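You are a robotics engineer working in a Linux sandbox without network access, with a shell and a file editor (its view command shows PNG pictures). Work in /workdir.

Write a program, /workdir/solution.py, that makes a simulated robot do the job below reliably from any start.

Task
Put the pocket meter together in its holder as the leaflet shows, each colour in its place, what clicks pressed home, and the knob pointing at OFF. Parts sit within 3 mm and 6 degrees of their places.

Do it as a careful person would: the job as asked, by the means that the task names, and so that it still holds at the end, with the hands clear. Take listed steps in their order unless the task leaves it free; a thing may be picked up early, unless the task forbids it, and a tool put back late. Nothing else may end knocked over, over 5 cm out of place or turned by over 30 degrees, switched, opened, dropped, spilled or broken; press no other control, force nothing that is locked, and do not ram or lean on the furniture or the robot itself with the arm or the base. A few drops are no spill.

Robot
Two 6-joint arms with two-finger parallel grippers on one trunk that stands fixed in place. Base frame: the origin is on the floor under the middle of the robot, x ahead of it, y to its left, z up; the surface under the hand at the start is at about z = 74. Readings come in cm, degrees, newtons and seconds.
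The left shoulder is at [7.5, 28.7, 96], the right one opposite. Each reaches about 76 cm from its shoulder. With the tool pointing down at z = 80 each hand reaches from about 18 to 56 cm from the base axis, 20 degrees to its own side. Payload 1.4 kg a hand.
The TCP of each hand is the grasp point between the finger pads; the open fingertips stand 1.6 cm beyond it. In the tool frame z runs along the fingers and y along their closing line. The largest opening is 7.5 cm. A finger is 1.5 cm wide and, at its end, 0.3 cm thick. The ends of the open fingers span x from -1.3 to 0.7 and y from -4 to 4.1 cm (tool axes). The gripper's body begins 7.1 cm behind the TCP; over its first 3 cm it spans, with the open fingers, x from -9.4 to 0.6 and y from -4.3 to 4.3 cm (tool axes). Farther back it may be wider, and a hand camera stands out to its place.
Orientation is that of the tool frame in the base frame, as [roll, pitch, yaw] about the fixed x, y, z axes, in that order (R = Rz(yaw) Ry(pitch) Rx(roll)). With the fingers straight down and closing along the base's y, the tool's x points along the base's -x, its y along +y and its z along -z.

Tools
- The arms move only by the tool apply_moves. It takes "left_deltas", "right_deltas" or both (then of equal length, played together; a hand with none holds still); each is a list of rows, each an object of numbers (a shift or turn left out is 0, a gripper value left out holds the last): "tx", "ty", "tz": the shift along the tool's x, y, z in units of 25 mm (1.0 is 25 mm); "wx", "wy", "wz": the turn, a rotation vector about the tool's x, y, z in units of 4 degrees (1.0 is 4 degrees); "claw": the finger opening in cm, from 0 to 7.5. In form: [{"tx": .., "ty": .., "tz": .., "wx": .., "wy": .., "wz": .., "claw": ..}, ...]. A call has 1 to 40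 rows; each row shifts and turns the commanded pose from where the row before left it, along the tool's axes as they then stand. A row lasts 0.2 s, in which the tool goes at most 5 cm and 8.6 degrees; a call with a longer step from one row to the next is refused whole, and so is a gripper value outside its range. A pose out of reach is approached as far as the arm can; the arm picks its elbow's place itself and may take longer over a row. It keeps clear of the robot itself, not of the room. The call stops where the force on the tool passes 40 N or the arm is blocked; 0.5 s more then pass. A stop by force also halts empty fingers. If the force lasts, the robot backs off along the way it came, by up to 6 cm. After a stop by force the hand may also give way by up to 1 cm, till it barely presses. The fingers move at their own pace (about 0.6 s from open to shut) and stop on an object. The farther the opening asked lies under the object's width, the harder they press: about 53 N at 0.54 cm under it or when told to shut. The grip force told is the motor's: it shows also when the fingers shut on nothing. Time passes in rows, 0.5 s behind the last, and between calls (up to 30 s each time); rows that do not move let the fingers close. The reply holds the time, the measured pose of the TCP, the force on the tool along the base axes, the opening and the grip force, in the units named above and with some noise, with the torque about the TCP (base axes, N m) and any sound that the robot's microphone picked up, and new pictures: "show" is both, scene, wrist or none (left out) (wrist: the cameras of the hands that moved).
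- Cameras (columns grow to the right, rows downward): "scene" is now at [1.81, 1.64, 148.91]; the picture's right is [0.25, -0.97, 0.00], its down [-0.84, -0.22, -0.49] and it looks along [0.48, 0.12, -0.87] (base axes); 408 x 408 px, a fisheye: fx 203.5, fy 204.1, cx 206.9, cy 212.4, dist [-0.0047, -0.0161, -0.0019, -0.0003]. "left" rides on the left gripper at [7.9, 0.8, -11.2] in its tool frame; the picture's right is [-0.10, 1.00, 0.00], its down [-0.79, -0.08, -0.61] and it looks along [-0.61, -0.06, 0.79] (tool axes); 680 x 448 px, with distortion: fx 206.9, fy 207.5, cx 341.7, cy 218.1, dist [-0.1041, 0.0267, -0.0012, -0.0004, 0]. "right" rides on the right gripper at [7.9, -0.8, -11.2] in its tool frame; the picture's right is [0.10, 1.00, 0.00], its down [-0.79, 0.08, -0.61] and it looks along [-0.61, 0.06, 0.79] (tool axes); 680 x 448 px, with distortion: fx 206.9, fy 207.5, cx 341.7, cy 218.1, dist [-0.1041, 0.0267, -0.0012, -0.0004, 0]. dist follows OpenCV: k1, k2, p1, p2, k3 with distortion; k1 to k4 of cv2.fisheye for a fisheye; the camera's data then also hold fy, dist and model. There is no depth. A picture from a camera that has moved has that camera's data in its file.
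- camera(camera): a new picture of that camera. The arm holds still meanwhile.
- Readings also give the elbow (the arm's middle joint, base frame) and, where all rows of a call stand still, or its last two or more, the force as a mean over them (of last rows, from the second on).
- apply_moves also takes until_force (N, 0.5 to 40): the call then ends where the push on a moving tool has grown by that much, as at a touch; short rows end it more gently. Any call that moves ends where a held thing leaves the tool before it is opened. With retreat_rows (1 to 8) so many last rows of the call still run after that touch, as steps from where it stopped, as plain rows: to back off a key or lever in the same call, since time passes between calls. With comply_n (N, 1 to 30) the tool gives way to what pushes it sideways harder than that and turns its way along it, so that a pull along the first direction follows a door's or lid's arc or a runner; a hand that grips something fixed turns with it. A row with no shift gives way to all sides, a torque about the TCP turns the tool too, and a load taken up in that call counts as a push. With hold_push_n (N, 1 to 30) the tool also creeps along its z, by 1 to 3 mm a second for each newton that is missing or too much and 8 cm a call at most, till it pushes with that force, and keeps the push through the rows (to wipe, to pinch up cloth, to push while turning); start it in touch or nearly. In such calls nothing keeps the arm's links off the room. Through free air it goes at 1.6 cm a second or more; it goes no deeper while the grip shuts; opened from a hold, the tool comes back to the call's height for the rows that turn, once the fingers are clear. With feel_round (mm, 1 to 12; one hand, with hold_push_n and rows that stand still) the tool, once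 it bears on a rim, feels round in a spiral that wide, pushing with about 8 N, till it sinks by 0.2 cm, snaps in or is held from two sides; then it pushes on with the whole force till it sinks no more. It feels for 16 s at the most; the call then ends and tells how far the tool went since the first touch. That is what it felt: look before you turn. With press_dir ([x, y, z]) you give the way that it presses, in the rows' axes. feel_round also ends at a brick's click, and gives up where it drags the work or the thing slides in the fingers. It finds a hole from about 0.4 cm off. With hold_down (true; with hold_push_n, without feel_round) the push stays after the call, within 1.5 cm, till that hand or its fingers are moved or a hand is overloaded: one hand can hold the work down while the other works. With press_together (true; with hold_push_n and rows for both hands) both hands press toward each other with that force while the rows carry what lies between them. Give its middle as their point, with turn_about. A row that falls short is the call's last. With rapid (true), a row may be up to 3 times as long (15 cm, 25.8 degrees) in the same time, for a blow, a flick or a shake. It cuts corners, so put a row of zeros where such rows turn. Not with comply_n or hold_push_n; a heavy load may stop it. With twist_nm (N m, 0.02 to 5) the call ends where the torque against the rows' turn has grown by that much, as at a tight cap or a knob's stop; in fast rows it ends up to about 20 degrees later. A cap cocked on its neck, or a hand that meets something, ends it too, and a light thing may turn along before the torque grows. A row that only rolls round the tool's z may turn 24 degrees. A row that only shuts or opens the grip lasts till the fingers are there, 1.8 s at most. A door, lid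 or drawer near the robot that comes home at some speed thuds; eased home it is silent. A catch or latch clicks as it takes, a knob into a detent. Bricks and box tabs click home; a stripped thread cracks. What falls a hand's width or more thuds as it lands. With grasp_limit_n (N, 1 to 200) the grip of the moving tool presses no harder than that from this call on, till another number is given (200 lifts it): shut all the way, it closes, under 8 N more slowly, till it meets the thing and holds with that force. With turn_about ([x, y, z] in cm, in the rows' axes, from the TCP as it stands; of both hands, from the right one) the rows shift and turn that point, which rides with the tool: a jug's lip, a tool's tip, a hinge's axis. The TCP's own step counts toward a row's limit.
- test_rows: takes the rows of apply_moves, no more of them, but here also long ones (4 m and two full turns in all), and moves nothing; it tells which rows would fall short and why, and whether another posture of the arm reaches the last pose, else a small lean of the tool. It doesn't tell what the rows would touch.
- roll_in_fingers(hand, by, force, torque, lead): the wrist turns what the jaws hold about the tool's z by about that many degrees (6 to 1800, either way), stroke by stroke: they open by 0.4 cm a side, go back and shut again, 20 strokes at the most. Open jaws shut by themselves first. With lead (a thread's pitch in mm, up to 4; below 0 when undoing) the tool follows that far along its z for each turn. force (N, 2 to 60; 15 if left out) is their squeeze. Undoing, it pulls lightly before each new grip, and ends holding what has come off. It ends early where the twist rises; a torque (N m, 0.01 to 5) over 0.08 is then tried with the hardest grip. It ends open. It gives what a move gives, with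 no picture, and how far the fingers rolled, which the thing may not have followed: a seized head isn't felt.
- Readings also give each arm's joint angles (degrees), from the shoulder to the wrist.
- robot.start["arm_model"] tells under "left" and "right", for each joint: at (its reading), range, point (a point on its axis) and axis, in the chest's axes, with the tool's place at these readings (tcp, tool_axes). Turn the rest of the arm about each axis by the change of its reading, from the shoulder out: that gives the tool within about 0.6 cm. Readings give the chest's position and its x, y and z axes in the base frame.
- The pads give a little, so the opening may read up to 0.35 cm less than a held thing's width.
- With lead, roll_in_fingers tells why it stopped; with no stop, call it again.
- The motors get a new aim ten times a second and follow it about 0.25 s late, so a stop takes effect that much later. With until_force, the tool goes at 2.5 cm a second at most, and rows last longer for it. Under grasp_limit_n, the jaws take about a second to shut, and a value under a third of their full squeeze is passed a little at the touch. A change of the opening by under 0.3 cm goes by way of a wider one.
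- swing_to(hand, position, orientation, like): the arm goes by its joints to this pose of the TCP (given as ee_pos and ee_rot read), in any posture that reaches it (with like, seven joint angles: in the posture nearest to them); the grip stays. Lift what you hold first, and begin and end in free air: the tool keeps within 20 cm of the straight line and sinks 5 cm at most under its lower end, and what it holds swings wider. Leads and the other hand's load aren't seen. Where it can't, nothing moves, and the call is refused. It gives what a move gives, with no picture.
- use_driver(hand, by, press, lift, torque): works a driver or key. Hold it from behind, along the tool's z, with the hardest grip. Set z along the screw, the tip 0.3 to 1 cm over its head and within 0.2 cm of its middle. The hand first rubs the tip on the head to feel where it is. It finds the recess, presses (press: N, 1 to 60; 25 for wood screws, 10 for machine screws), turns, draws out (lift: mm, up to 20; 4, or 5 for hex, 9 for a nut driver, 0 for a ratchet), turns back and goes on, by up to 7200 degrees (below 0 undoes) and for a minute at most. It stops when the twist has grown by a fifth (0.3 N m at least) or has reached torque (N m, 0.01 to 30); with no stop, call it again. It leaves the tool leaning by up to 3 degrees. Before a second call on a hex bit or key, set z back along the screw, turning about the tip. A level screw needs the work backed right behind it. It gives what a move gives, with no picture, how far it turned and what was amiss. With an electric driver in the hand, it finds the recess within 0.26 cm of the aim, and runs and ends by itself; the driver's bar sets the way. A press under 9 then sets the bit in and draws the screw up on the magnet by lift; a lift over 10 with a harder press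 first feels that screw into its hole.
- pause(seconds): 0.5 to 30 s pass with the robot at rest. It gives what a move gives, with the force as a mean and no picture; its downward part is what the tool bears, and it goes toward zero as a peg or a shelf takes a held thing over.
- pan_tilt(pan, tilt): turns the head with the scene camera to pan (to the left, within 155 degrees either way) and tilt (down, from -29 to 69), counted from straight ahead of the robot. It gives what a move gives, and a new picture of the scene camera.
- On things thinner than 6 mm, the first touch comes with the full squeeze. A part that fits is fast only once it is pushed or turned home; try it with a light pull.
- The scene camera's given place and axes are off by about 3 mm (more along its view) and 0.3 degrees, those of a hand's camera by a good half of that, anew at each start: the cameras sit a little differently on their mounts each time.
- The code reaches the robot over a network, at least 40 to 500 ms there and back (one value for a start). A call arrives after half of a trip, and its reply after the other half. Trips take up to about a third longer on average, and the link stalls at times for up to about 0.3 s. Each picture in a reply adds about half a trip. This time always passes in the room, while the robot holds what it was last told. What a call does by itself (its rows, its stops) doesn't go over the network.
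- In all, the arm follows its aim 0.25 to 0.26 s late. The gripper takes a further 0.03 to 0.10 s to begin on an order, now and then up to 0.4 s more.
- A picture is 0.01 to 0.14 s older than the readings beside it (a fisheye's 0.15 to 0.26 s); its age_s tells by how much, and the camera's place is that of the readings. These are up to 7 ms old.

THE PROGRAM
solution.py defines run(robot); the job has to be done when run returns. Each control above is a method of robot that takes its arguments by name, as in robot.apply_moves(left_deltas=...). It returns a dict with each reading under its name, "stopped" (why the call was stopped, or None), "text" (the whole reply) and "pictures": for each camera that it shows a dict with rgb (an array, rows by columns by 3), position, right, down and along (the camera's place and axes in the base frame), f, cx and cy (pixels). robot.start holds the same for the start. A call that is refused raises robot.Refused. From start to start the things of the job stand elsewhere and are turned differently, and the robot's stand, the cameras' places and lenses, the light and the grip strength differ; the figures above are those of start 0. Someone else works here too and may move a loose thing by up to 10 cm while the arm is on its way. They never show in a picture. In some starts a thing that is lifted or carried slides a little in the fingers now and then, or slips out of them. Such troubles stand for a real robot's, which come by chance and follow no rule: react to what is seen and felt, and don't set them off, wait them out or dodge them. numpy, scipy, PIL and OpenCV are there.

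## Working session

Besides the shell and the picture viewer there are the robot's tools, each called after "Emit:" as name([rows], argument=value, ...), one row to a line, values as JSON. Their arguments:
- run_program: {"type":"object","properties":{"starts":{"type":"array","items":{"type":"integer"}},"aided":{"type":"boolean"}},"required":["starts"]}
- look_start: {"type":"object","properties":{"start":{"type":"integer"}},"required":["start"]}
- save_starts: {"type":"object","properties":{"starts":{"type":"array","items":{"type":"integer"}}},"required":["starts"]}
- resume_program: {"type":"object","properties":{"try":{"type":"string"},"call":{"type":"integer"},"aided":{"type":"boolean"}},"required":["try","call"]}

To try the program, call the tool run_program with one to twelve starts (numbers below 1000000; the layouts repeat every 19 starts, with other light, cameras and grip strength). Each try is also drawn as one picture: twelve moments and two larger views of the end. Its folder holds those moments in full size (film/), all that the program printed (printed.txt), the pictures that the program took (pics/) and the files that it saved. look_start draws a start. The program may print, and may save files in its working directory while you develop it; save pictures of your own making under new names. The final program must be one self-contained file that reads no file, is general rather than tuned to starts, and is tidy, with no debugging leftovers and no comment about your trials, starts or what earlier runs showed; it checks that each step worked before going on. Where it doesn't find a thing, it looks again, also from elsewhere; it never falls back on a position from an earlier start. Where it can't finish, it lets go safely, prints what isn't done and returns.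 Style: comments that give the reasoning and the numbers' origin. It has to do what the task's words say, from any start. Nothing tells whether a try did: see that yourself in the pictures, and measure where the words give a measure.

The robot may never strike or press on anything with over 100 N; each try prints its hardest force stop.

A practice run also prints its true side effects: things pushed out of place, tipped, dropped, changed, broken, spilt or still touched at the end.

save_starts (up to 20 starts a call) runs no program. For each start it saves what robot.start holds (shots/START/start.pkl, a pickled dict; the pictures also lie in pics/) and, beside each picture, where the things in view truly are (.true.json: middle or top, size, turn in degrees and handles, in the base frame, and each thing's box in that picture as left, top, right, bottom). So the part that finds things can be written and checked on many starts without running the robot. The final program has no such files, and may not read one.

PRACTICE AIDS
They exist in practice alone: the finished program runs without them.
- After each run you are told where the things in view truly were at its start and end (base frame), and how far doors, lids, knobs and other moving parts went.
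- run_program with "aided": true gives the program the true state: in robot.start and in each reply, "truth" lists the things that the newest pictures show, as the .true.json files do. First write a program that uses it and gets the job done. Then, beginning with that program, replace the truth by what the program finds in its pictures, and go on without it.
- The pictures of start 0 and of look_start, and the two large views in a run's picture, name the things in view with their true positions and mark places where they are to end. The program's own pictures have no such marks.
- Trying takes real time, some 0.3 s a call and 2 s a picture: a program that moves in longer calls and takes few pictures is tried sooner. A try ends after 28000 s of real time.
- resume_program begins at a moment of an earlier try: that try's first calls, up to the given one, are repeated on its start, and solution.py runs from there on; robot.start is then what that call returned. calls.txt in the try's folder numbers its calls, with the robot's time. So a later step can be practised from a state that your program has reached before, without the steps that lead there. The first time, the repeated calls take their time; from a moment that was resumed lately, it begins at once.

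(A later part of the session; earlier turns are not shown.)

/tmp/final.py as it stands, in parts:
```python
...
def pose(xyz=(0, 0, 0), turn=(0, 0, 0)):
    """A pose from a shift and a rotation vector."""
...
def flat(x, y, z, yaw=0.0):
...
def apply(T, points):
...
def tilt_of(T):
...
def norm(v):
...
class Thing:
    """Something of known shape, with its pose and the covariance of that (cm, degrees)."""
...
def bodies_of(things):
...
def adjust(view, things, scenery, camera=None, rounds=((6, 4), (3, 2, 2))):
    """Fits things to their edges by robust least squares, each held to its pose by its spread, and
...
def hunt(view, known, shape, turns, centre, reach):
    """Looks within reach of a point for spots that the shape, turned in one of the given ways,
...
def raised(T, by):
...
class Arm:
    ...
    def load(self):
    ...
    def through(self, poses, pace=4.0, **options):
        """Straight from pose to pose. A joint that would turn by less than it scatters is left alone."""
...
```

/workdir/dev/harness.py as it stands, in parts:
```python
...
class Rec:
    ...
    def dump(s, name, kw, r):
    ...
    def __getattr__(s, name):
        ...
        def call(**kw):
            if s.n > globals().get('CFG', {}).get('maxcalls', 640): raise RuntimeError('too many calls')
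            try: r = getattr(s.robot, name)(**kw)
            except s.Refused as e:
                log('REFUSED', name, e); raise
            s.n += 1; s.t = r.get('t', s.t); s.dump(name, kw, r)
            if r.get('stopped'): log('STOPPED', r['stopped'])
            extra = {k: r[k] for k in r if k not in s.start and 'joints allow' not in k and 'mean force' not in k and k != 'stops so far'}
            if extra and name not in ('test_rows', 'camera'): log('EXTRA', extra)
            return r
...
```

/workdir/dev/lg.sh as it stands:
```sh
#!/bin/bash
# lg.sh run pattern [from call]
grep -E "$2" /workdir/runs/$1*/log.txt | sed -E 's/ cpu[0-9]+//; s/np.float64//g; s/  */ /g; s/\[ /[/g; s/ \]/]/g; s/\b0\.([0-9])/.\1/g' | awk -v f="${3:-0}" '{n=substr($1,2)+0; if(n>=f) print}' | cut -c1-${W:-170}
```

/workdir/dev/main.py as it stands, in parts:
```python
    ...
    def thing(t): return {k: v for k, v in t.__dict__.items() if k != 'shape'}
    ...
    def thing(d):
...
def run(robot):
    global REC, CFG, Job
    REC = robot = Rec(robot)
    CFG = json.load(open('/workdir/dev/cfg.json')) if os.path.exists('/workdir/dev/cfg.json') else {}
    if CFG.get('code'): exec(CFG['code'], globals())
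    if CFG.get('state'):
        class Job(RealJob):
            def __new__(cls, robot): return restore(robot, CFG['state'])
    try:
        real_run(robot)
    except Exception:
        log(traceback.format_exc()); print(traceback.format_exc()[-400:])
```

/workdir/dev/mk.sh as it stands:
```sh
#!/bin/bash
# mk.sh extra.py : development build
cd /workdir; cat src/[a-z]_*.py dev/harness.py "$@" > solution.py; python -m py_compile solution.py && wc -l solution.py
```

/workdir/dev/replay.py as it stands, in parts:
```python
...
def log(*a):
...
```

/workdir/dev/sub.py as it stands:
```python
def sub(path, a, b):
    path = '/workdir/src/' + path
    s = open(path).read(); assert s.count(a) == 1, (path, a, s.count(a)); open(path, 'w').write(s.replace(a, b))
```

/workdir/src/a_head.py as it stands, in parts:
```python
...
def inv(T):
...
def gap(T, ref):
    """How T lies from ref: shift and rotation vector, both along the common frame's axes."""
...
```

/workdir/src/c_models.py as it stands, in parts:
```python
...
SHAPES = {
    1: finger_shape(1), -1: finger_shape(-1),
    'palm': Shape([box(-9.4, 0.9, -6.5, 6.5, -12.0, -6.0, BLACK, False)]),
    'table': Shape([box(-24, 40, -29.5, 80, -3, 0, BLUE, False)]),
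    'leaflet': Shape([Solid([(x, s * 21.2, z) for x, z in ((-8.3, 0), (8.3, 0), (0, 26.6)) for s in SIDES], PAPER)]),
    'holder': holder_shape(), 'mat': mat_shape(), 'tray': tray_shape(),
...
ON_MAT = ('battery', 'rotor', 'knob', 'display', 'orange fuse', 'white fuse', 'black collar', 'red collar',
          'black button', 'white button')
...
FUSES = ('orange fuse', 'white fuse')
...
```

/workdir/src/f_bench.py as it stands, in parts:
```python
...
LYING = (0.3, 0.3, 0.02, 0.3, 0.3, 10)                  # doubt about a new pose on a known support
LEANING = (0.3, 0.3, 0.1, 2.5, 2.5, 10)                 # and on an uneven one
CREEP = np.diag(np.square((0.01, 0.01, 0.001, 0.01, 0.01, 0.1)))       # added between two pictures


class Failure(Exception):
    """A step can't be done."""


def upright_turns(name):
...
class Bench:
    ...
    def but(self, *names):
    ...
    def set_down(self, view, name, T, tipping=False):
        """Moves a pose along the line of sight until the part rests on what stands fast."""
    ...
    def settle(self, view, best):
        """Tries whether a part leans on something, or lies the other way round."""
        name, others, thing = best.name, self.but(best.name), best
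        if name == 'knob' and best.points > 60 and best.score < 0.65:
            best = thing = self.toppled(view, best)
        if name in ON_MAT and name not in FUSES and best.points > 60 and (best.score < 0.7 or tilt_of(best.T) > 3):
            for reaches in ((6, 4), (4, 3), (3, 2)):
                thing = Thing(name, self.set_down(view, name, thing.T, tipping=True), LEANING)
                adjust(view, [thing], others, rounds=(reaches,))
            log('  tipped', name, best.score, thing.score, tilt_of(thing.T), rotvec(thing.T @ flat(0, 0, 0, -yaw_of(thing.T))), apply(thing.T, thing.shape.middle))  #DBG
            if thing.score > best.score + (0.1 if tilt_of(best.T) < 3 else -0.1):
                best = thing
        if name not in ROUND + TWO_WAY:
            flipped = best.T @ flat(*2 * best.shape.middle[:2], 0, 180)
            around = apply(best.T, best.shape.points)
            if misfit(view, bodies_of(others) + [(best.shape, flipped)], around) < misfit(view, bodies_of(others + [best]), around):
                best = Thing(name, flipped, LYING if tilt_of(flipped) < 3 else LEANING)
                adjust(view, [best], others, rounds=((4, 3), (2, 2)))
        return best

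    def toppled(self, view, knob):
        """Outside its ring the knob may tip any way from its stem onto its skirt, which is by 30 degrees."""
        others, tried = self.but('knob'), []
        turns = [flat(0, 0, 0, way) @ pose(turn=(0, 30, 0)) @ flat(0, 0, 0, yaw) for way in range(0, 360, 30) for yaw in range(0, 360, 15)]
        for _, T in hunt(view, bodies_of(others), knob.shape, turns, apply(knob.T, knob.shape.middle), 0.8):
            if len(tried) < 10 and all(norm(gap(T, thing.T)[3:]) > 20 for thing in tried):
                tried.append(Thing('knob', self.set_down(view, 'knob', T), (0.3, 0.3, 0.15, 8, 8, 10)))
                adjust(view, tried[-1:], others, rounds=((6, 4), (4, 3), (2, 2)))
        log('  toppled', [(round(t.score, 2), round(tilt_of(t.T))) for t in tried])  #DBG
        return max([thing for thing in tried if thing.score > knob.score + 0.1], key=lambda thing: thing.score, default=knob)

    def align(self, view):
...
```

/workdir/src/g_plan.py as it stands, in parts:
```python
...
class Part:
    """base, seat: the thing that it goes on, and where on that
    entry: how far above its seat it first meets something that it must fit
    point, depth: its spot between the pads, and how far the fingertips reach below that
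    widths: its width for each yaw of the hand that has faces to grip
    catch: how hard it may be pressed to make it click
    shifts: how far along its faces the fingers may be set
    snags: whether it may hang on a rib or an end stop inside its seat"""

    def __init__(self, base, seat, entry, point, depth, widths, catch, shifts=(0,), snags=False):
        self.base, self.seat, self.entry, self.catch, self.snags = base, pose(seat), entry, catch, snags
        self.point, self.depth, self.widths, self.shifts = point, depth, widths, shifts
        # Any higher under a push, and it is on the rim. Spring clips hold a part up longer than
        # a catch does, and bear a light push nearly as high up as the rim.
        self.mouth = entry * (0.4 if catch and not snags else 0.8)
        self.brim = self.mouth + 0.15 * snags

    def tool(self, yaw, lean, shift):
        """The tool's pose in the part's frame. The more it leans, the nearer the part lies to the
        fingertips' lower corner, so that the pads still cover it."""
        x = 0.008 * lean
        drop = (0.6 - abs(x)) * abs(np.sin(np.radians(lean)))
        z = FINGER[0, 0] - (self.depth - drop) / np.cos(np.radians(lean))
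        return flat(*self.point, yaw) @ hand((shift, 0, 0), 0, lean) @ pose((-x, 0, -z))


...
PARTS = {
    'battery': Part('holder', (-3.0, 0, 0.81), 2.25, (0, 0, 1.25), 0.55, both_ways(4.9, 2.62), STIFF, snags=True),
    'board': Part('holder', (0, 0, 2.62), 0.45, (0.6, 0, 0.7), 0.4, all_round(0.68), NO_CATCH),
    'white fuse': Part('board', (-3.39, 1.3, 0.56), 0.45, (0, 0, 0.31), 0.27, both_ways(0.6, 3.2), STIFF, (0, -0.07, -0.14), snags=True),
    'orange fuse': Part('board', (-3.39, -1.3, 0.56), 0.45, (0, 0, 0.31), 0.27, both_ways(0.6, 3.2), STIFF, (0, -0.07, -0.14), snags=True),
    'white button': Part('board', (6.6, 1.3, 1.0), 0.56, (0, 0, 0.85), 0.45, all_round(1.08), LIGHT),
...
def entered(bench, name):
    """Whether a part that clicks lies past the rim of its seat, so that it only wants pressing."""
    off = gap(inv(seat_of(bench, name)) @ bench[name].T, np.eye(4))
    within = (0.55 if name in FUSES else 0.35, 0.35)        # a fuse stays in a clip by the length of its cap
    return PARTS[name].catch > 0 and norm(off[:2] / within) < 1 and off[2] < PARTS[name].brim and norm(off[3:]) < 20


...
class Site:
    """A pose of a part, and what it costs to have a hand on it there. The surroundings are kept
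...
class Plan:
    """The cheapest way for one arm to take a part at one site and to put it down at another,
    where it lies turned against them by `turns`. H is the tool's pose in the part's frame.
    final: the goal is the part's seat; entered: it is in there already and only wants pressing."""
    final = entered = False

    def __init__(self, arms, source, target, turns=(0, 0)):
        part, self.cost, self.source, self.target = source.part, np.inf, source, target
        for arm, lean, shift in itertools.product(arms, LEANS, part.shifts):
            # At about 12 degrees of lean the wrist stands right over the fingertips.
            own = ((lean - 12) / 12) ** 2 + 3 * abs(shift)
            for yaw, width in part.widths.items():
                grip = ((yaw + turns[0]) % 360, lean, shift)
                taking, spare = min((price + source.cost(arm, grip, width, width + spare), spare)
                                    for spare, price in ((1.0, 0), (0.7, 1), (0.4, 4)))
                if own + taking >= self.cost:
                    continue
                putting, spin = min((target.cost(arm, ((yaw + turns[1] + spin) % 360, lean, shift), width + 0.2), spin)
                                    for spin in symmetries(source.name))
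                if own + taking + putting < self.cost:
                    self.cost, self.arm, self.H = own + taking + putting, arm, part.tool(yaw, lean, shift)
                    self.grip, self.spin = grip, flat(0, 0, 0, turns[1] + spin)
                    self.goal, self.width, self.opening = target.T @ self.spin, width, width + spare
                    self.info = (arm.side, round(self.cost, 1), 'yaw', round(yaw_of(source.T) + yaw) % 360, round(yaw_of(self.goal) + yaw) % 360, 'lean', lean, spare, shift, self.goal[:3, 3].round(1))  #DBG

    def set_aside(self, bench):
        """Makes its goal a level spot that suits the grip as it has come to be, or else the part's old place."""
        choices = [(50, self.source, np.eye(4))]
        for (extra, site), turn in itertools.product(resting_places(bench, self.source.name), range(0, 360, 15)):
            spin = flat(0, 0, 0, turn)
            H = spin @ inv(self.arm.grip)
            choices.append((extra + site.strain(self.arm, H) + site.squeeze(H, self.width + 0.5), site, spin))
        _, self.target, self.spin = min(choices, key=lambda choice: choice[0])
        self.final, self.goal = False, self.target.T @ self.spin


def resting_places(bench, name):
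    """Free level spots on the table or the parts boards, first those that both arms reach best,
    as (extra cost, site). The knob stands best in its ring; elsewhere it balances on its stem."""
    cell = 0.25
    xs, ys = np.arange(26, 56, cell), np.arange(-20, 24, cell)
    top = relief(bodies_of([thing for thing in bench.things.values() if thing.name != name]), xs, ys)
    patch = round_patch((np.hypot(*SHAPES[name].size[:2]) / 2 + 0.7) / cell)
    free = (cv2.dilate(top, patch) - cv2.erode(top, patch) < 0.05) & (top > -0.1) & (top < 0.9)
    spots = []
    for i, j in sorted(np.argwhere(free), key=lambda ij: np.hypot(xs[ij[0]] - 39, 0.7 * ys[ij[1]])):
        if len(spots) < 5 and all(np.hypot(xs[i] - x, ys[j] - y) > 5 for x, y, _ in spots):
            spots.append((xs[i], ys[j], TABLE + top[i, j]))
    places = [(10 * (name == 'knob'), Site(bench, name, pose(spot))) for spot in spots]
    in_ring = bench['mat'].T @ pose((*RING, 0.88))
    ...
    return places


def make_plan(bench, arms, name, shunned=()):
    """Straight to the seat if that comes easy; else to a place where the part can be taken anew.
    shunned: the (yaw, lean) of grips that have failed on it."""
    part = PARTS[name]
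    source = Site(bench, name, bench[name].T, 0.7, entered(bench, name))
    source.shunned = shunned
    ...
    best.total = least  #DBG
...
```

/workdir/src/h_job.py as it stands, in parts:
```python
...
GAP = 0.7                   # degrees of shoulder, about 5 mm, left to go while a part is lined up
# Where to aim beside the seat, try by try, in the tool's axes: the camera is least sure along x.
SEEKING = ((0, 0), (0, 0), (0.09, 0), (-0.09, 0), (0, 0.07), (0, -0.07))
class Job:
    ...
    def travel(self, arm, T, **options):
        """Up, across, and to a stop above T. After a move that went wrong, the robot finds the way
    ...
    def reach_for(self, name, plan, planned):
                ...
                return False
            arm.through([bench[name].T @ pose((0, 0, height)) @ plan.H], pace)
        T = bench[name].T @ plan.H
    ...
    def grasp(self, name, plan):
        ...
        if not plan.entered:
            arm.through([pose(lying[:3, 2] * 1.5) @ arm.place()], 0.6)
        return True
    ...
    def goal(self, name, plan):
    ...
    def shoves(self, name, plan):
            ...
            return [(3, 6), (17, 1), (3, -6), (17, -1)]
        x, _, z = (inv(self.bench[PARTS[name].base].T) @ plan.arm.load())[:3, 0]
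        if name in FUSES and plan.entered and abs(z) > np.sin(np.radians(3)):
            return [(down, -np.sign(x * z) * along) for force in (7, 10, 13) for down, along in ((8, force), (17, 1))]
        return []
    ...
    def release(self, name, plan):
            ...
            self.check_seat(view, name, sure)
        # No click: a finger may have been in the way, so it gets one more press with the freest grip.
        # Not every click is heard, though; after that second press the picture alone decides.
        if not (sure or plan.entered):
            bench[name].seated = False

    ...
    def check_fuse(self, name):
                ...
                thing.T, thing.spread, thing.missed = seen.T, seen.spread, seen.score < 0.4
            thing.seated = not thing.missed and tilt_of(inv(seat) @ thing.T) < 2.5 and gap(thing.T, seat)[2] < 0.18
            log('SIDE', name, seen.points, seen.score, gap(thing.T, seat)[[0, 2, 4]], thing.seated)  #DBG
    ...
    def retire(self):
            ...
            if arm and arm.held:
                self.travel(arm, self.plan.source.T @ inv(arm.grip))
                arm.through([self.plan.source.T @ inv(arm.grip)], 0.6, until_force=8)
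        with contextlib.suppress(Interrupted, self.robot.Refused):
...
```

View /tmp/a.png

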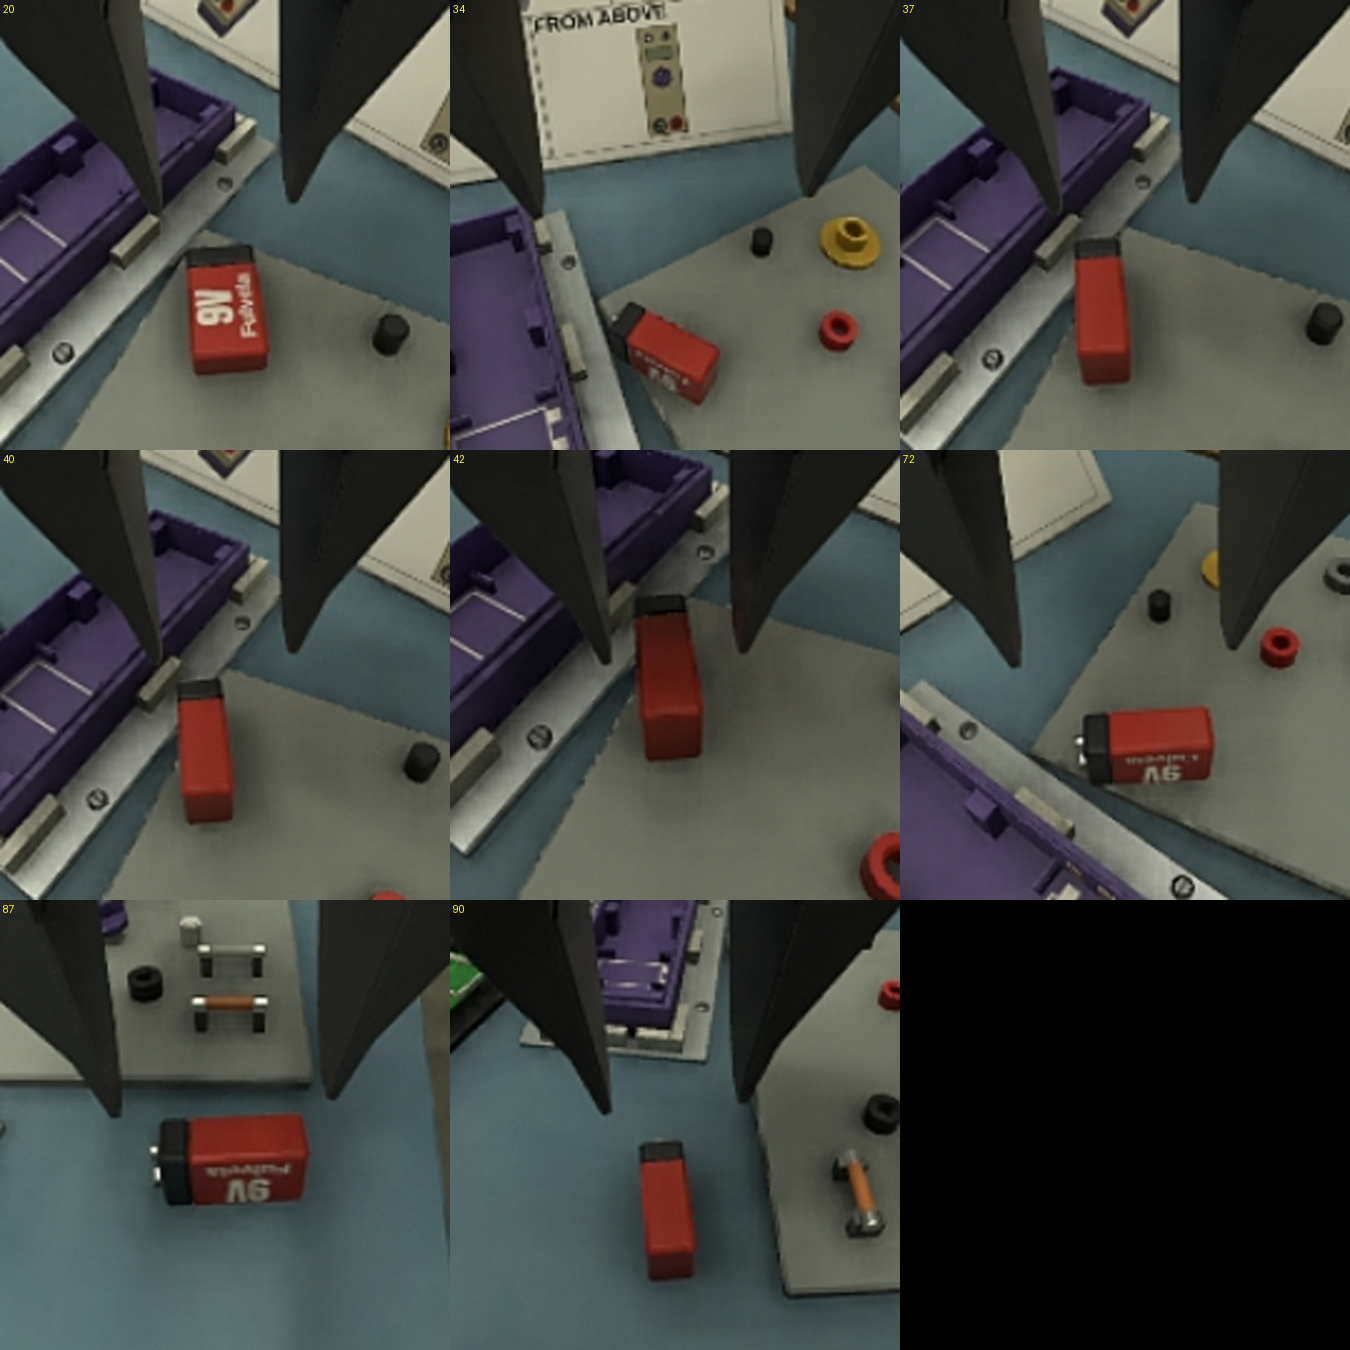

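```bash
cd /workdir && python - <<'EOF'
exec(open('dev/sub.py').read())
# fuses: pressed on even when they lie on a stop
sub('g_plan.py','''    snags: whether it may hang on a rib or an end stop inside its seat"""

    def __init__(self, base, seat, entry, point, depth, widths, catch, shifts=(0,), snags=False):
        self.base, self.seat, self.entry, self.catch, self.snags = base, pose(seat), entry, catch, snags
        self.point, self.depth, self.widths, self.shifts = point, depth, widths, shifts
        # Any higher under a push, and it is on the rim. Spring clips hold a part up longer than
        # a catch does, and bear a light push nearly as high up as the rim.
        self.mouth = entry * (0.4 if catch and not snags else 0.8)
        self.brim = self.mouth + 0.15 * snags
''','''    snag: up to what height it may hang inside its seat, on a rib, a spring or an end stop"""

    def __init__(self, base, seat, entry, point, depth, widths, catch, shifts=(0,), snag=0.0):
        self.base, self.seat, self.entry, self.catch = base, pose(seat), entry, catch
        self.point, self.depth, self.widths, self.shifts = point, depth, widths, shifts
        # It is on the rim if it stays higher than `mouth` under a push, or than `brim` under a touch.
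        self.mouth = snag or entry * (0.4 if catch else 0.8)
        self.brim = self.mouth + 0.15 * bool(snag)
''')
s=open('src/g_plan.py').read()
s=s.replace("STIFF, snags=True)","STIFF, snag=1.8)").replace("-0.14), snags=True)","-0.14), snag=0.52)")
open('src/g_plan.py','w').write(s)
sub('g_plan.py','''    within = (0.55 if name in FUSES else 0.35, 0.35)        # a fuse stays in a clip by the length of its cap
    return PARTS[name].catch > 0 and norm(off[:2] / within) < 1 and off[2] < PARTS[name].brim and norm(off[3:]) < 20
''','''    # A fuse stays in a clip by the length of its cap; once out of it, it slopes by 18 degrees.
    along, slant = (0.55, 13) if name in FUSES else (0.35, 20)
    return PARTS[name].catch > 0 and norm(off[:2] / (along, 0.35)) < 1 and off[2] < PARTS[name].brim and norm(off[3:]) < slant
''')
sub('h_job.py','''        x, _, z = (inv(self.bench[PARTS[name].base].T) @ plan.arm.load())[:3, 0]
        if name in FUSES and plan.entered and abs(z) > np.sin(np.radians(3)):
''','''        x, _, z = (inv(self.bench[PARTS[name].base].T) @ plan.source.T)[:3, 0]
        if name in FUSES and plan.entered and tilt_of(plan.source.T) > LEVEL:
''')
sub('h_job.py','''        # No click: a finger may have been in the way, so it gets one more press with the freest grip.
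        # Not every click is heard, though; after that second press the picture alone decides.
        if not (sure or plan.entered):
''','''        # No click: a finger may have been in the way, so it gets one more press with the freest grip.
        # Not every click is heard, though; once it has been pressed while it lay level, the picture decides.
        if not (sure or plan.entered and tilt_of(plan.source.T) <= LEVEL):
''')
sub('h_job.py',"tilt_of(inv(seat) @ thing.T) < 2.5","tilt_of(thing.T) <= LEVEL")
sub('h_job.py',"# Where to aim beside the seat","LEVEL = 3                   # degrees of slope that a seated part may show\n# Where to aim beside the seat")
# battery on its side or back
sub('g_plan.py','''    where it lies turned against them by `turns`. H is the tool's pose in the part's frame.
    final: the goal is the part's seat; entered: it is in there already and only wants pressing."""
    final = entered = False

    def __init__(self, arms, source, target, turns=(0, 0)):
        part, self.cost, self.source, self.target = source.part, np.inf, source, target
''','''    where it lies turned against them by `turns`. On the way the hand's lean changes by `tip`.
    H: the tool's pose in the part's frame; origin, goal: the part's poses before and after
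    final: the goal is the part's seat; entered: it is in there already and only wants pressing"""
    final = entered = False

    def __init__(self, arms, source, target, turns=(0, 0), tip=0, yaws=None):
        part, self.cost, self.source, self.target, self.origin = source.part, np.inf, source, target, source.T
''')
sub('g_plan.py','''            for yaw, width in part.widths.items():
                grip = ((yaw + turns[0]) % 360, lean, shift)
''','''            for yaw in yaws or part.widths:
                grip, width = ((yaw + turns[0]) % 360, lean, shift), part.widths[yaw]
''')
sub('g_plan.py',"+ spin) % 360, lean, shift), width + 0.2), spin)","+ spin) % 360, lean + tip, shift), width + 0.2), spin)")
sub('g_plan.py',"choices = [(50, self.source, np.eye(4))]","choices = [(50, self.source, inv(self.source.T) @ self.origin)]")
sub('g_plan.py',"def resting_places(bench, name):","def resting_places(bench, name, count=5):")
sub('g_plan.py',"if len(spots) < 5 and","if len(spots) < count and")
sub('g_plan.py','''def make_plan(bench, arms, name, shunned=()):
    """Straight to the seat if that comes easy; else to a place where the part can be taken anew.
    shunned: the (yaw, lean) of grips that have failed on it."""
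    part = PARTS[name]
''','''def righting_plan(bench, arms, shunned):
    """A battery on its side or back is taken by its ends and set down on an edge, from where it tips
    on to its next face. It has to be rolled past its balance: by 33 degrees from a side, 57 from its back."""
    lying, shape = bench['battery'].T, SHAPES['battery']
    level = flat(*apply(lying, shape.middle), np.degrees(np.arctan2(-lying[0, 1], lying[1, 1]))) @ pose(-shape.middle)
    source = Site(bench, 'battery', level, 0.7)
    source.shunned = shunned
    rolls = [48 * np.sign(lying[2, 0])] if tilt_of(lying) < 135 else [66, -66]
    plan, roll = min(((Plan(arms, source, place, (0, turn), sense * roll, [yaw]), roll)
                      for _, place in resting_places(bench, 'battery', 12) for turn in range(0, 360, 15)
                      for roll in rolls for yaw, sense in ((0, -1), (180, 1))), key=lambda entry: entry[0].cost)
    if np.isinf(plan.cost):
        raise Failure('no arm can turn it over')
    rolled = plan.goal @ pose(turn=(0, roll, 0)) @ inv(level) @ lying
    plan.origin, plan.H = lying, inv(lying) @ level @ plan.H
    plan.goal = raised(rolled, plan.goal[2, 3] - apply(rolled, shape.points)[:, 2].min())
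    return plan


def make_plan(bench, arms, name, shunned=()):
    """Straight to the seat if that comes easy; else to a place where the part can be taken anew.
    shunned: the (yaw, lean) of grips that have failed on it."""
    if name == 'battery' and tilt_of(bench[name].T) > 60:
        return righting_plan(bench, arms, shunned)
    part = PARTS[name]
''')
sub('h_job.py',"arm.through([bench[name].T @ pose((0, 0, height)) @ plan.H], pace)","arm.through([pose(height * plan.source.T[:3, 2]) @ bench[name].T @ plan.H], pace)")
sub('h_job.py',"arm.through([pose(lying[:3, 2] * 1.5) @ arm.place()], 0.6)","arm.through([pose(1.5 * plan.source.T[:3, 2]) @ arm.place()], 0.6)")
sub('h_job.py','''                self.travel(arm, self.plan.source.T @ inv(arm.grip))
                arm.through([self.plan.source.T @ inv(arm.grip)], 0.6, until_force=8)''','''                self.travel(arm, self.plan.origin @ inv(arm.grip))
                arm.through([self.plan.origin @ inv(arm.grip)], 0.6, until_force=8)''')
sub('f_bench.py','''        if name == 'knob' and best.points > 60 and best.score < 0.65:''','''        if name in TOPPLED and best.points > 60 and best.score < 0.65:''')
sub('f_bench.py','''    def toppled(self, view, knob):
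        """Outside its ring the knob may tip any way from its stem onto its skirt, which is by 30 degrees."""
        others, tried = self.but('knob'), []
        turns = [flat(0, 0, 0, way) @ pose(turn=(0, 30, 0)) @ flat(0, 0, 0, yaw) for way in range(0, 360, 30) for yaw in range(0, 360, 15)]
        for _, T in hunt(view, bodies_of(others), knob.shape, turns, apply(knob.T, knob.shape.middle), 0.8):
            if len(tried) < 10 and all(norm(gap(T, thing.T)[3:]) > 20 for thing in tried):
                tried.append(Thing('knob', self.set_down(view, 'knob', T), (0.3, 0.3, 0.15, 8, 8, 10)))
                adjust(view, tried[-1:], others, rounds=((6, 4), (4, 3), (2, 2)))
        log('  toppled', [(round(t.score, 2), round(tilt_of(t.T))) for t in tried])  #DBG
        return max([thing for thing in tried if thing.score > knob.score + 0.1], key=lambda thing: thing.score, default=knob)
''','''    def toppled(self, view, best):
        """Tries the other ways in which a part can come to rest."""
        name, others, tried = best.name, self.but(best.name), []
        turns, sigma = TOPPLED[name]
        for _, T in hunt(view, bodies_of(others), best.shape, turns, apply(best.T, best.shape.middle), 0.8):
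            if len(tried) < 10 and all(norm(gap(T, thing.T)[3:]) > 20 for thing in tried):
                tried.append(Thing(name, self.set_down(view, name, T), sigma))
                adjust(view, tried[-1:], others, rounds=((6, 4), (4, 3), (2, 2)))
        log('  toppled', name, best.score, [(round(t.score, 2), round(tilt_of(t.T))) for t in tried])  #DBG
        return max([thing for thing in tried if thing.score > best.score + 0.1], key=lambda thing: thing.score, default=best)
''')
sub('f_bench.py','''       # added between two pictures
''','''       # added between two pictures
# Outside its ring the knob may tip any way from its stem onto its skirt, which is by 30 degrees.
# The battery may fall on its narrow side. For each: the turns to try, and the doubt about them.
TOPPLED = {'knob': ([flat(0, 0, 0, way) @ pose(turn=(0, 30, 0)) @ flat(0, 0, 0, yaw)
                     for way in range(0, 360, 30) for yaw in range(0, 360, 15)], (0.3, 0.3, 0.15, 8, 8, 10)),
           'battery': ([flat(0, 0, 0, yaw) @ pose(turn=(0, roll, 0)) for yaw in range(0, 360, 15) for roll in (0, 90)], LYING)}
''')
sub('f_bench.py','''            flipped = best.T @ flat(*2 * best.shape.middle[:2], 0, 180)
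''','''            flipped = best.T @ flat(*2 * best.shape.middle[:2], 0, 180)
''')
sub('f_bench.py',"if name in ON_MAT and name not in FUSES and best.points > 60","if name not in FUSES and best.points > 60")
EOF
export OMP_NUM_THREADS=1 OPENBLAS_NUM_THREADS=1
UPTO=36 python dev/replay.py 036_start186 'battery|PLAN' 28
```

```text
30 INTERRUPTED battery stopped in row 9 (left hand): the held thing left the tool; the commanded pose is now the measured one
34 recall battery .01 219 [ . -.001 . .001 . -.013]
34  toppled battery .41 [(.79, 90), (.42, 0), (.79, 90), (.42, 90), (.79, 90), (.29, 0), (.35, 0), (.21, 0), (.54, 90), (.63, 90)]
34  tipped battery .79 .8 89.48 [-7.035 -55.688 -. ] [47.055 6.178 76.041]
34 find battery merit .7 score .8 196 [47.578 5.521 76.034] 128.74 89.48 [[.7, .38], [.54, .35], [.53, .29], [.5, .24], [.42, .16]]
34 PLAN battery False ('left', np.float64(.7), 'yaw', 308, 0, 'lean', 16, 1.0, 0, array([26. , 11.8, 74. ]))
AssertionError((36, 'swing_to', 'swing_to'))
036_start186 10
```

```bash
cd /workdir && python - <<'EOF'
exec(open('dev/sub.py').read())
sub('g_plan.py',"xs, ys = np.arange(26, 56, cell), np.arange(-20, 24, cell)","xs, ys = np.arange(24, 58, cell), np.arange(-22, 26, cell)")
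sub('g_plan.py',"cv2.erode(top, patch) <","cv2.erode(top, patch, borderValue=-9) <")
import json
json.dump({"upto":1,"maxcalls":150,"code":'''
real_survey = Job.survey
def survey(job):
    real_survey(job)
    t = job.bench['battery']; t.T = t.T @ pose((0, 0, 1.68), (0, 180, 0))
Job.survey = survey
'''},open('dev/cfg.json','w'))
EOF
bash dev/mk.sh dev/main.py
```

```text
2004 solution.py
```

Emit:
run_program(starts=[186,224,249,251], aided=true)

```text
start 186: the program ran to its end; ended at 162 s after 97 calls; force stops 12, the hardest at 47 N; side effects: none; picture: runs/037_start186/film.png
truly, at the start (base frame, cm): meter board middle [38.6, 24.6, 77.1], turned -107.0 degrees; display block middle [39.9, -10.4, 75.5], turned -154.0 degrees; switch rotor middle [49.0, -5.6, 75.5], turned -95.0 degrees; block battery middle [48.0, 4.6, 75.6], turned 41.0 degrees; white fuse middle [32.7, -2.4, 75.9], turned -81.0 degrees; orange fuse middle [32.0, 1.5, 75.9], turned -81.0 degrees; white button middle [35.2, -4.6, 75.5], turned 64.0 degrees; black button middle [50.5, -1.0, 75.5], turned 140.0 degrees; meter front shell middle [41.1, 32.9, 75.7], turned -107.0 degrees; range knob middle [40.2, -4.7, 75.9], turned 145.0 degrees; black socket collar middle [36.3, 0.0, 75.3], turned 20.0 degrees; red socket collar middle [44.8, -1.9, 75.3], turned -52.0 degrees; remote control middle [34.5, -55.5, 74.8], turned -88.0 degrees; parts board middle [39.9, 28.9, 74.9], turned -107.0 degrees; folded grey t-shirt middle [46.9, -33.7, 76.9], turned -89.0 degrees; folded grey t-shirt middle [47.6, -33.4, 74.9], turned -91.0 degrees
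truly, at the end (base frame, cm): meter board middle [38.6, 24.6, 77.1], turned -107.0 degrees; display block middle [39.9, -10.4, 75.5], turned -154.0 degrees; switch rotor middle [49.0, -5.6, 75.5], turned -95.0 degrees; block battery middle [48.4, 4.6, 75.6], turned 44.0 degrees; white fuse middle [32.7, -2.4, 75.9], turned -81.0 degrees; orange fuse middle [32.0, 1.5, 75.9], turned -81.0 degrees; white button middle [35.2, -4.6, 75.5], turned 64.0 degrees; black button middle [50.5, -1.0, 75.5], turned 140.0 degrees; meter front shell middle [41.1, 32.9, 75.7], turned -107.0 degrees; range knob middle [40.2, -4.7, 75.9], turned 145.0 degrees; black socket collar middle [36.3, 0.0, 75.3], turned 20.0 degrees; red socket collar middle [44.8, -1.9, 75.3], turned -52.0 degrees; remote control middle [34.5, -55.5, 74.8], turned -88.0 degrees; folded grey t-shirt middle [46.9, -33.7, 76.9], turned -89.0 degrees; parts board middle [39.9, 28.9, 74.9], turned -107.0 degrees; folded grey t-shirt middle [47.6, -33.4, 74.9], turned -91.0 degrees
Stopped at battery: it would not go home.
Not in place: battery, board, white fuse, orange fuse, white button, black button, rotor, display, front shell, knob, black collar, red collar.

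start 224: the program ran to its end; ended at 156 s after 91 calls; force stops 11, the hardest at 54 N; side effects: mt battery is still touched; picture: runs/037_start224/film.png
truly, at the start (base frame, cm): meter board middle [38.6, 24.6, 77.1], turned -107.0 degrees; display block middle [39.9, -10.4, 75.5], turned -154.0 degrees; switch rotor middle [49.0, -5.6, 75.5], turned -95.0 degrees; block battery middle [48.0, 4.6, 75.6], turned 41.0 degrees; white fuse middle [32.7, -2.4, 75.9], turned -81.0 degrees; orange fuse middle [32.0, 1.5, 75.9], turned -81.0 degrees; white button middle [35.2, -4.6, 75.5], turned 64.0 degrees; meter front shell middle [41.1, 32.9, 75.7], turned -107.0 degrees; range knob middle [40.2, -4.7, 75.9], turned 145.0 degrees; black socket collar middle [36.3, 0.0, 75.3], turned 20.0 degrees; red socket collar middle [44.8, -1.9, 75.3], turned -52.0 degrees; parts board middle [41.1, -3.1, 75.0], turned -81.0 degrees; parts board middle [39.9, 28.9, 74.9], turned -107.0 degrees; meter back shell middle [48.5, 13.0, 75.8], turned -90.0 degrees; folded grey t-shirt middle [46.9, -33.7, 76.9], turned -89.0 degrees; folded grey t-shirt middle [47.6, -33.4, 74.9], turned -91.0 degrees
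truly, at the end (base frame, cm): meter board middle [38.6, 24.6, 77.1], turned -107.0 degrees; display block middle [39.9, -10.4, 75.5], turned -154.0 degrees; switch rotor middle [49.0, -5.6, 75.5], turned -95.0 degrees; block battery middle [23.5, 47.1, 96.0], turned 135.0 degrees; white fuse middle [32.7, -2.4, 75.9], turned -81.0 degrees; orange fuse middle [32.0, 1.5, 75.9], turned -81.0 degrees; white button middle [35.2, -4.6, 75.5], turned 64.0 degrees; black button middle [50.5, -1.0, 75.5], turned 140.0 degrees; meter front shell middle [41.1, 32.9, 75.7], turned -107.0 degrees; range knob middle [40.2, -4.7, 75.9], turned 145.0 degrees; black socket collar middle [36.3, 0.0, 75.3], turned 20.0 degrees; red socket collar middle [44.8, -1.9, 75.3], turned -52.0 degrees; remote control middle [34.5, -55.5, 74.8], turned -88.0 degrees; folded grey t-shirt middle [46.9, -33.7, 76.9], turned -89.0 degrees; parts board middle [39.9, 28.9, 74.9], turned -107.0 degrees; folded grey t-shirt middle [47.6, -33.4, 74.9], turned -91.0 degrees
Stopped at battery: it would not go home.
Not in place: battery, board, white fuse, orange fuse, white button, black button, rotor, display, front shell, knob, black collar, red collar.

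start 249: the program ran to its end; ended at 307 s after 151 calls; force stops 4, the hardest at 48 N; side effects: mt small is still touched; mt battery is still touched; picture: runs/037_start249/film.png
truly, at the start (base frame, cm): meter board middle [31.8, 20.7, 77.1], turned -87.0 degrees; display block middle [41.6, -15.8, 76.1], turned 21.0 degrees; switch rotor middle [41.3, -3.0, 75.5], turned 38.0 degrees; block battery middle [46.0, -5.2, 75.6], turned -92.0 degrees; white fuse middle [29.5, -7.5, 75.9], turned -92.0 degrees; orange fuse middle [29.6, -3.5, 75.9], turned -92.0 degrees; white button middle [32.8, -18.2, 75.5], turned 70.0 degrees; black button middle [33.4, -6.3, 75.5], turned 87.0 degrees; meter front shell middle [31.4, 29.4, 75.7], turned -87.0 degrees; range knob middle [39.1, -9.1, 75.9], turned -126.0 degrees; black socket collar middle [32.8, -13.5, 75.3], turned 59.0 degrees; red socket collar middle [34.1, -10.0, 75.3], turned -92.0 degrees; meter back shell middle [38.5, 8.0, 75.8], turned -90.0 degrees; parts board middle [37.6, -9.7, 75.0], turned -92.0 degrees; parts board middle [31.6, 25.2, 74.9], turned -87.0 degrees; folded grey t-shirt middle [36.9, -38.7, 76.9], turned -89.0 degrees
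truly, at the end (base frame, cm): meter board middle [31.8, 20.7, 77.1], turned -87.0 degrees; display block middle [41.6, -15.8, 76.0], turned 21.0 degrees; switch rotor middle [41.3, -3.0, 75.5], turned 38.0 degrees; block battery middle [51.1, -12.2, 80.5], turned -74.0 degrees; white fuse middle [29.5, -7.5, 75.9], turned -92.0 degrees; orange fuse middle [29.6, -3.5, 75.9], turned -92.0 degrees; white button middle [32.8, -18.2, 75.5], turned 70.0 degrees; black button middle [33.4, -6.3, 75.5], turned 87.0 degrees; meter front shell middle [31.4, 29.4, 75.7], turned -87.0 degrees; range knob middle [39.1, -9.1, 75.9], turned -126.0 degrees; black socket collar middle [32.8, -13.5, 75.3], turned 59.0 degrees; red socket collar middle [34.1, -10.0, 75.3], turned -92.0 degrees; parts board middle [37.6, -9.7, 75.0], turned -92.0 degrees; meter back shell middle [38.5, 8.0, 75.8], turned -90.0 degrees; pocket meter leaflet middle [63.7, 10.6, 87.3], turned -88.0 degrees; folded grey t-shirt middle [37.6, -38.4, 74.9], turned -91.0 degrees
solution.py:613: RuntimeWarning: invalid value encountered in divide
  merit = sum(cv2.matchTemplate(gains[k][window], masks[k] / inside.sum() - 0.6 * rims[k] / rim_size, cv2.TM_CCORR)
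 File "solution.py", line 815, in send
    reply = self.robot.apply_moves(**{self.side + '_deltas': rows[first:first + 40]}, **options)
  File "solution.py", line 1948, in call
    if s.n > globals().get('CFG', {}).get('maxcalls', 640): raise RuntimeError('too many calls')
                                                            ^^^^^^^^^^^^^^^^^^^^^^^^^^^^^^^^^^^^
RuntimeError: too many calls

start 251: the program ran to its end; ended at 162 s after 94 calls; force stops 12, the hardest at 57 N; side effects: none; picture: runs/037_start251/film.png
truly, at the start (base frame, cm): meter board middle [41.2, 22.3, 77.1], turned -87.0 degrees; display block middle [42.6, -11.9, 75.5], turned 36.0 degrees; switch rotor middle [32.5, 1.1, 75.5], turned -14.0 degrees; block battery middle [41.8, -0.7, 75.6], turned -90.0 degrees; white fuse middle [25.4, -3.3, 75.9], turned -90.0 degrees; orange fuse middle [25.4, 0.7, 75.9], turned -90.0 degrees; white button middle [28.1, -7.2, 75.5], turned 160.0 degrees; black button middle [22.9, -10.5, 75.5], turned -32.0 degrees; meter front shell middle [40.8, 31.0, 75.7], turned -87.0 degrees; range knob middle [35.7, -8.3, 75.9], turned 35.0 degrees; black socket collar middle [37.8, -4.3, 75.3], turned -3.0 degrees; red socket collar middle [34.0, -4.5, 75.3], turned 77.0 degrees; parts board middle [33.6, -5.4, 75.0], turned -90.0 degrees; meter back shell middle [38.5, 13.0, 75.8], turned -90.0 degrees; parts board middle [41.0, 26.8, 74.9], turned -87.0 degrees; folded grey t-shirt middle [36.9, -33.7, 76.9], turned -89.0 degrees
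truly, at the end (base frame, cm): meter board middle [41.2, 22.3, 77.1], turned -87.0 degrees; display block middle [43.6, -11.9, 75.5], turned 38.0 degrees; switch rotor middle [32.6, 1.1, 75.5], turned -14.0 degrees; block battery middle [41.5, -0.8, 75.6], turned -87.0 degrees; white fuse middle [25.4, -3.3, 75.9], turned -90.0 degrees; orange fuse middle [25.5, 0.7, 75.9], turned -90.0 degrees; white button middle [28.1, -7.2, 75.5], turned 160.0 degrees; black button middle [23.0, -10.5, 75.5], turned -32.0 degrees; meter front shell middle [40.8, 31.0, 75.7], turned -87.0 degrees; range knob middle [35.7, -8.3, 75.9], turned 35.0 degrees; black socket collar middle [37.8, -4.3, 75.3], turned -3.0 degrees; red socket collar middle [34.0, -4.5, 75.3], turned 77.0 degrees; remote control middle [24.5, -55.5, 74.8], turned -88.0 degrees; folded grey t-shirt middle [36.9, -33.7, 76.9], turned -89.0 degrees; mended tuner middle [40.4, -55.0, 74.9], turned -2.0 degrees; folded grey t-shirt middle [37.6, -33.4, 74.9], turned -91.0 degrees
Stopped at battery: it would not go home.
Not in place: battery, board, white fuse, orange fuse, white button, black button, rotor, display, front shell, knob, black collar, red collar.
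```

```bash
cd /workdir && W=150 dev/lg.sh 037_start186 'PLAN|shut|down|STOPP|battery' 14 | head -12; echo;  W=150 dev/lg.sh 037_start224 'PLAN|shut|down|STOPP|battery| in |load' 66 | head -22; echo; W=150 dev/lg.sh 037_start249 'PLAN|shut|down|STOPP|battery| in |load' 14 | head -60
```

```text
[16 33s] SNAP battery call 16
[16 33s] PLAN battery False ('left', (1.5), 'yaw', 311, 300, 'lean', 8, 1.0, 0, array([34.8, -8.5, 74.8]))
[23 52s] down [-.1 .14 -.35 .44 .23 -.12]
[31 63s] shut 4.8 4.9 22.1
[36 72s] STOPPED stopped in row 4 (left hand): the force on the tool passed its limit at 40 N (the readings are from after the stop); the commanded po
[36 72s] INTERRUPTED battery stopped in row 4 (left hand): the force on the tool passed its limit at 40 N (the readings are from after the stop); the 
[41 79s] STOPPED stopped in row 5 (left hand): the force on the tool passed its limit at 47 N (the readings are from after the stop); the commanded po
[41 79s] INTERRUPTED battery stopped in row 5 (left hand): the force on the tool passed its limit at 47 N (the readings are from after the stop); the 
[46 85s] STOPPED stopped in row 5 (left hand): the force on the tool passed its limit at 40 N (the readings are from after the stop); the commanded po
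[46 85s] INTERRUPTED battery stopped in row 5 (left hand): the force on the tool passed its limit at 40 N (the readings are from after the stop); the 
[51 92s] STOPPED stopped in row 5 (left hand): the force on the tool passed its limit at 41 N (the readings are from after the stop); the commanded po
[51 92s] INTERRUPTED battery stopped in row 5 (left hand): the force on the tool passed its limit at 41 N (the readings are from after the stop); the 

[66 117s] load .67 [0. .01 0. -.07 0. .05] .83 [.09 .01 .04 .05 -1.95 .17] SLID
[67 119s] STOPPED stopped in row 5 (left hand): the force on the tool passed its limit at 54 N (the readings are from after the stop); the commanded p
[67 119s] EXTRA {'stopped in row 5 (left hand)': 'the force on the tool passed its limit at 54 N (the readings are from after the stop); the commanded
[67 119s] INTERRUPTED battery stopped in row 5 (left hand): the force on the tool passed its limit at 54 N (the readings are from after the stop); the
[71 123s] load .79 [-0. -0. 0. .03 0. -.01] .8 [-.02 0. .04 .37 .2 .09] 
[72 125s] STOPPED stopped in row 5 (left hand): the force on the tool passed its limit at 53 N (the readings are from after the stop); the commanded p
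[72 125s] EXTRA {'stopped in row 5 (left hand)': 'the force on the tool passed its limit at 53 N (the readings are from after the stop); the commanded
[72 125s] INTERRUPTED battery stopped in row 5 (left hand): the force on the tool passed its limit at 53 N (the readings are from after the stop); the
[76 129s] load .79 [-0. -0. 0. .06 0. .03] .79 [-.02 0. .03 .51 -.19 .25] 
[77 131s] STOPPED stopped in row 6 (left hand): the force on the tool passed its limit at 40 N (the readings are from after the stop); the commanded p
[77 131s] EXTRA {'stopped in row 6 (left hand)': 'the force on the tool passed its limit at 40 N (the readings are from after the stop); the commanded
[77 131s] INTERRUPTED battery stopped in row 6 (left hand): the force on the tool passed its limit at 40 N (the readings are from after the stop); the
[81 136s] load .79 [-0. -0. -0. .02 .01 0.] .8 [-.01 0. .01 .43 -.24 .18] 
[82 138s] STOPPED stopped in row 5 (left hand): the force on the tool passed its limit at 40 N (the readings are from after the stop); the commanded p
[82 138s] EXTRA {'stopped in row 5 (left hand)': 'the force on the tool passed its limit at 40 N (the readings are from after the stop); the commanded
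[82 138s] INTERRUPTED battery stopped in row 5 (left hand): the force on the tool passed its limit at 40 N (the readings are from after the stop); the
[86 142s] load .8 [-0. 0. 0. .01 0. .03] .8 [-.01 .01 .02 .31 -.07 .16] 
[87 144s] STOPPED stopped in row 7 (left hand): the force on the tool passed its limit at 48 N (the readings are from after the stop); the commanded p
[87 144s] EXTRA {'stopped in row 7 (left hand)': 'the force on the tool passed its limit at 48 N (the readings are from after the stop); the commanded
[87 144s] INTERRUPTED battery stopped in row 7 (left hand): the force on the tool passed its limit at 48 N (the readings are from after the stop); the
[90 149s] INTERRUPTED battery the fingers are empty

[16 36s] SNAP battery call 16
[16 36s] PLAN battery False ('right', (.4), 'yaw', 358, 45, 'lean', 8, 1.0, 0, array([50.5, 18.5, 74.]))
[22 48s] down [.01 -.09 -.14 0. .2 -.01]
[26 55s] shut 4.82 4.9 21.6
[30 63s] load .63 [-0. -0. -.01 .03 .02 -.03] .65 [-.01 0. -.03 -2.53 1.92 -1.28] 
[31 68s] STOPPED stopped in row 5 (right hand): the force on the tool passed its limit at 40 N (the readings are from after the stop); the commanded p
[31 68s] EXTRA {'stopped in row 5 (right hand)': 'the force on the tool passed its limit at 40 N (the readings are from after the stop); the commanded
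[31 68s] INTERRUPTED battery stopped in row 5 (right hand): the force on the tool passed its limit at 40 N (the readings are from after the stop); the
[35 73s] load .65 [-0. -0. -0. .06 .08 -.02] .68 [-0. -0. -.03 -.52 2. -.44] 
[36 75s] STOPPED stopped in row 5 (right hand): the force on the tool passed its limit at 40 N (the readings are from after the stop); the commanded p
[36 75s] EXTRA {'stopped in row 5 (right hand)': 'the force on the tool passed its limit at 40 N (the readings are from after the stop); the commanded
[36 75s] INTERRUPTED battery stopped in row 5 (right hand): the force on the tool passed its limit at 40 N (the readings are from after the stop); the
[40 80s] load .66 [-0. -0. -0. -.03 .08 .02] .69 [-.03 .01 .03 -1.69 1.89 -.84] 
[41 84s] STOPPED stopped in row 5 (right hand): the force on the tool passed its limit at 40 N (the readings are from after the stop); the commanded p
[41 84s] EXTRA {'stopped in row 5 (right hand)': 'the force on the tool passed its limit at 40 N (the readings are from after the stop); the commanded
[41 84s] INTERRUPTED battery stopped in row 5 (right hand): the force on the tool passed its limit at 40 N (the readings are from after the stop); the
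[45 89s] load .66 [-0. 0. -0. -.02 .09 .03] .7 [-.01 .01 -.01 -2.34 1.88 -.97] 
[129 264s] BACK battery
[131 271s] load .75 [.01 0. 0. .01 .03 .24] .78 [-.04 .03 .13 -.01 -1.84 .04] 
[133 274s] load .61 [-0. 0. 0. .02 0. .25] .65 [-.08 .02 .16 -.06 -1.33 .06] 
[135 276s] load .62 [-0. -0. 0. .04 .01 .13] .62 [-.1 .02 .16 -.13 -.57 -.42] 
[136 279s] in [.26 .19 -.04 1.27 -.29 -.53] [-2.6, -1.2, 4.5] 4.79 False
[139 284s] PLAN battery False ('right', (.5), 'yaw', 357, 15, 'lean', 8, 1.0, 0, array([53. , -11.8, 74.]))
[145 294s] down [.03 .12 .05 .26 -.23 -0.]
[146 296s] shut 4.82 4.9 21.3
[150 304s] load .68 [-.01 -.01 0. .15 -.01 0.] .71 [-.07 -.01 .07 .12 1.73 -.02] 
[151 307s] STOPPED stopped in row 6 (right hand): the force on the tool passed its limit at 48 N (the readings are from after the stop); the commanded
[151 307s] EXTRA {'stopped in row 6 (right hand)': 'the force on the tool passed its limit at 48 N (the readings are from after the stop); the command
[151 307s] INTERRUPTED battery stopped in row 6 (right hand): the force on the tool passed its limit at 48 N (the readings are from after the stop); t
```

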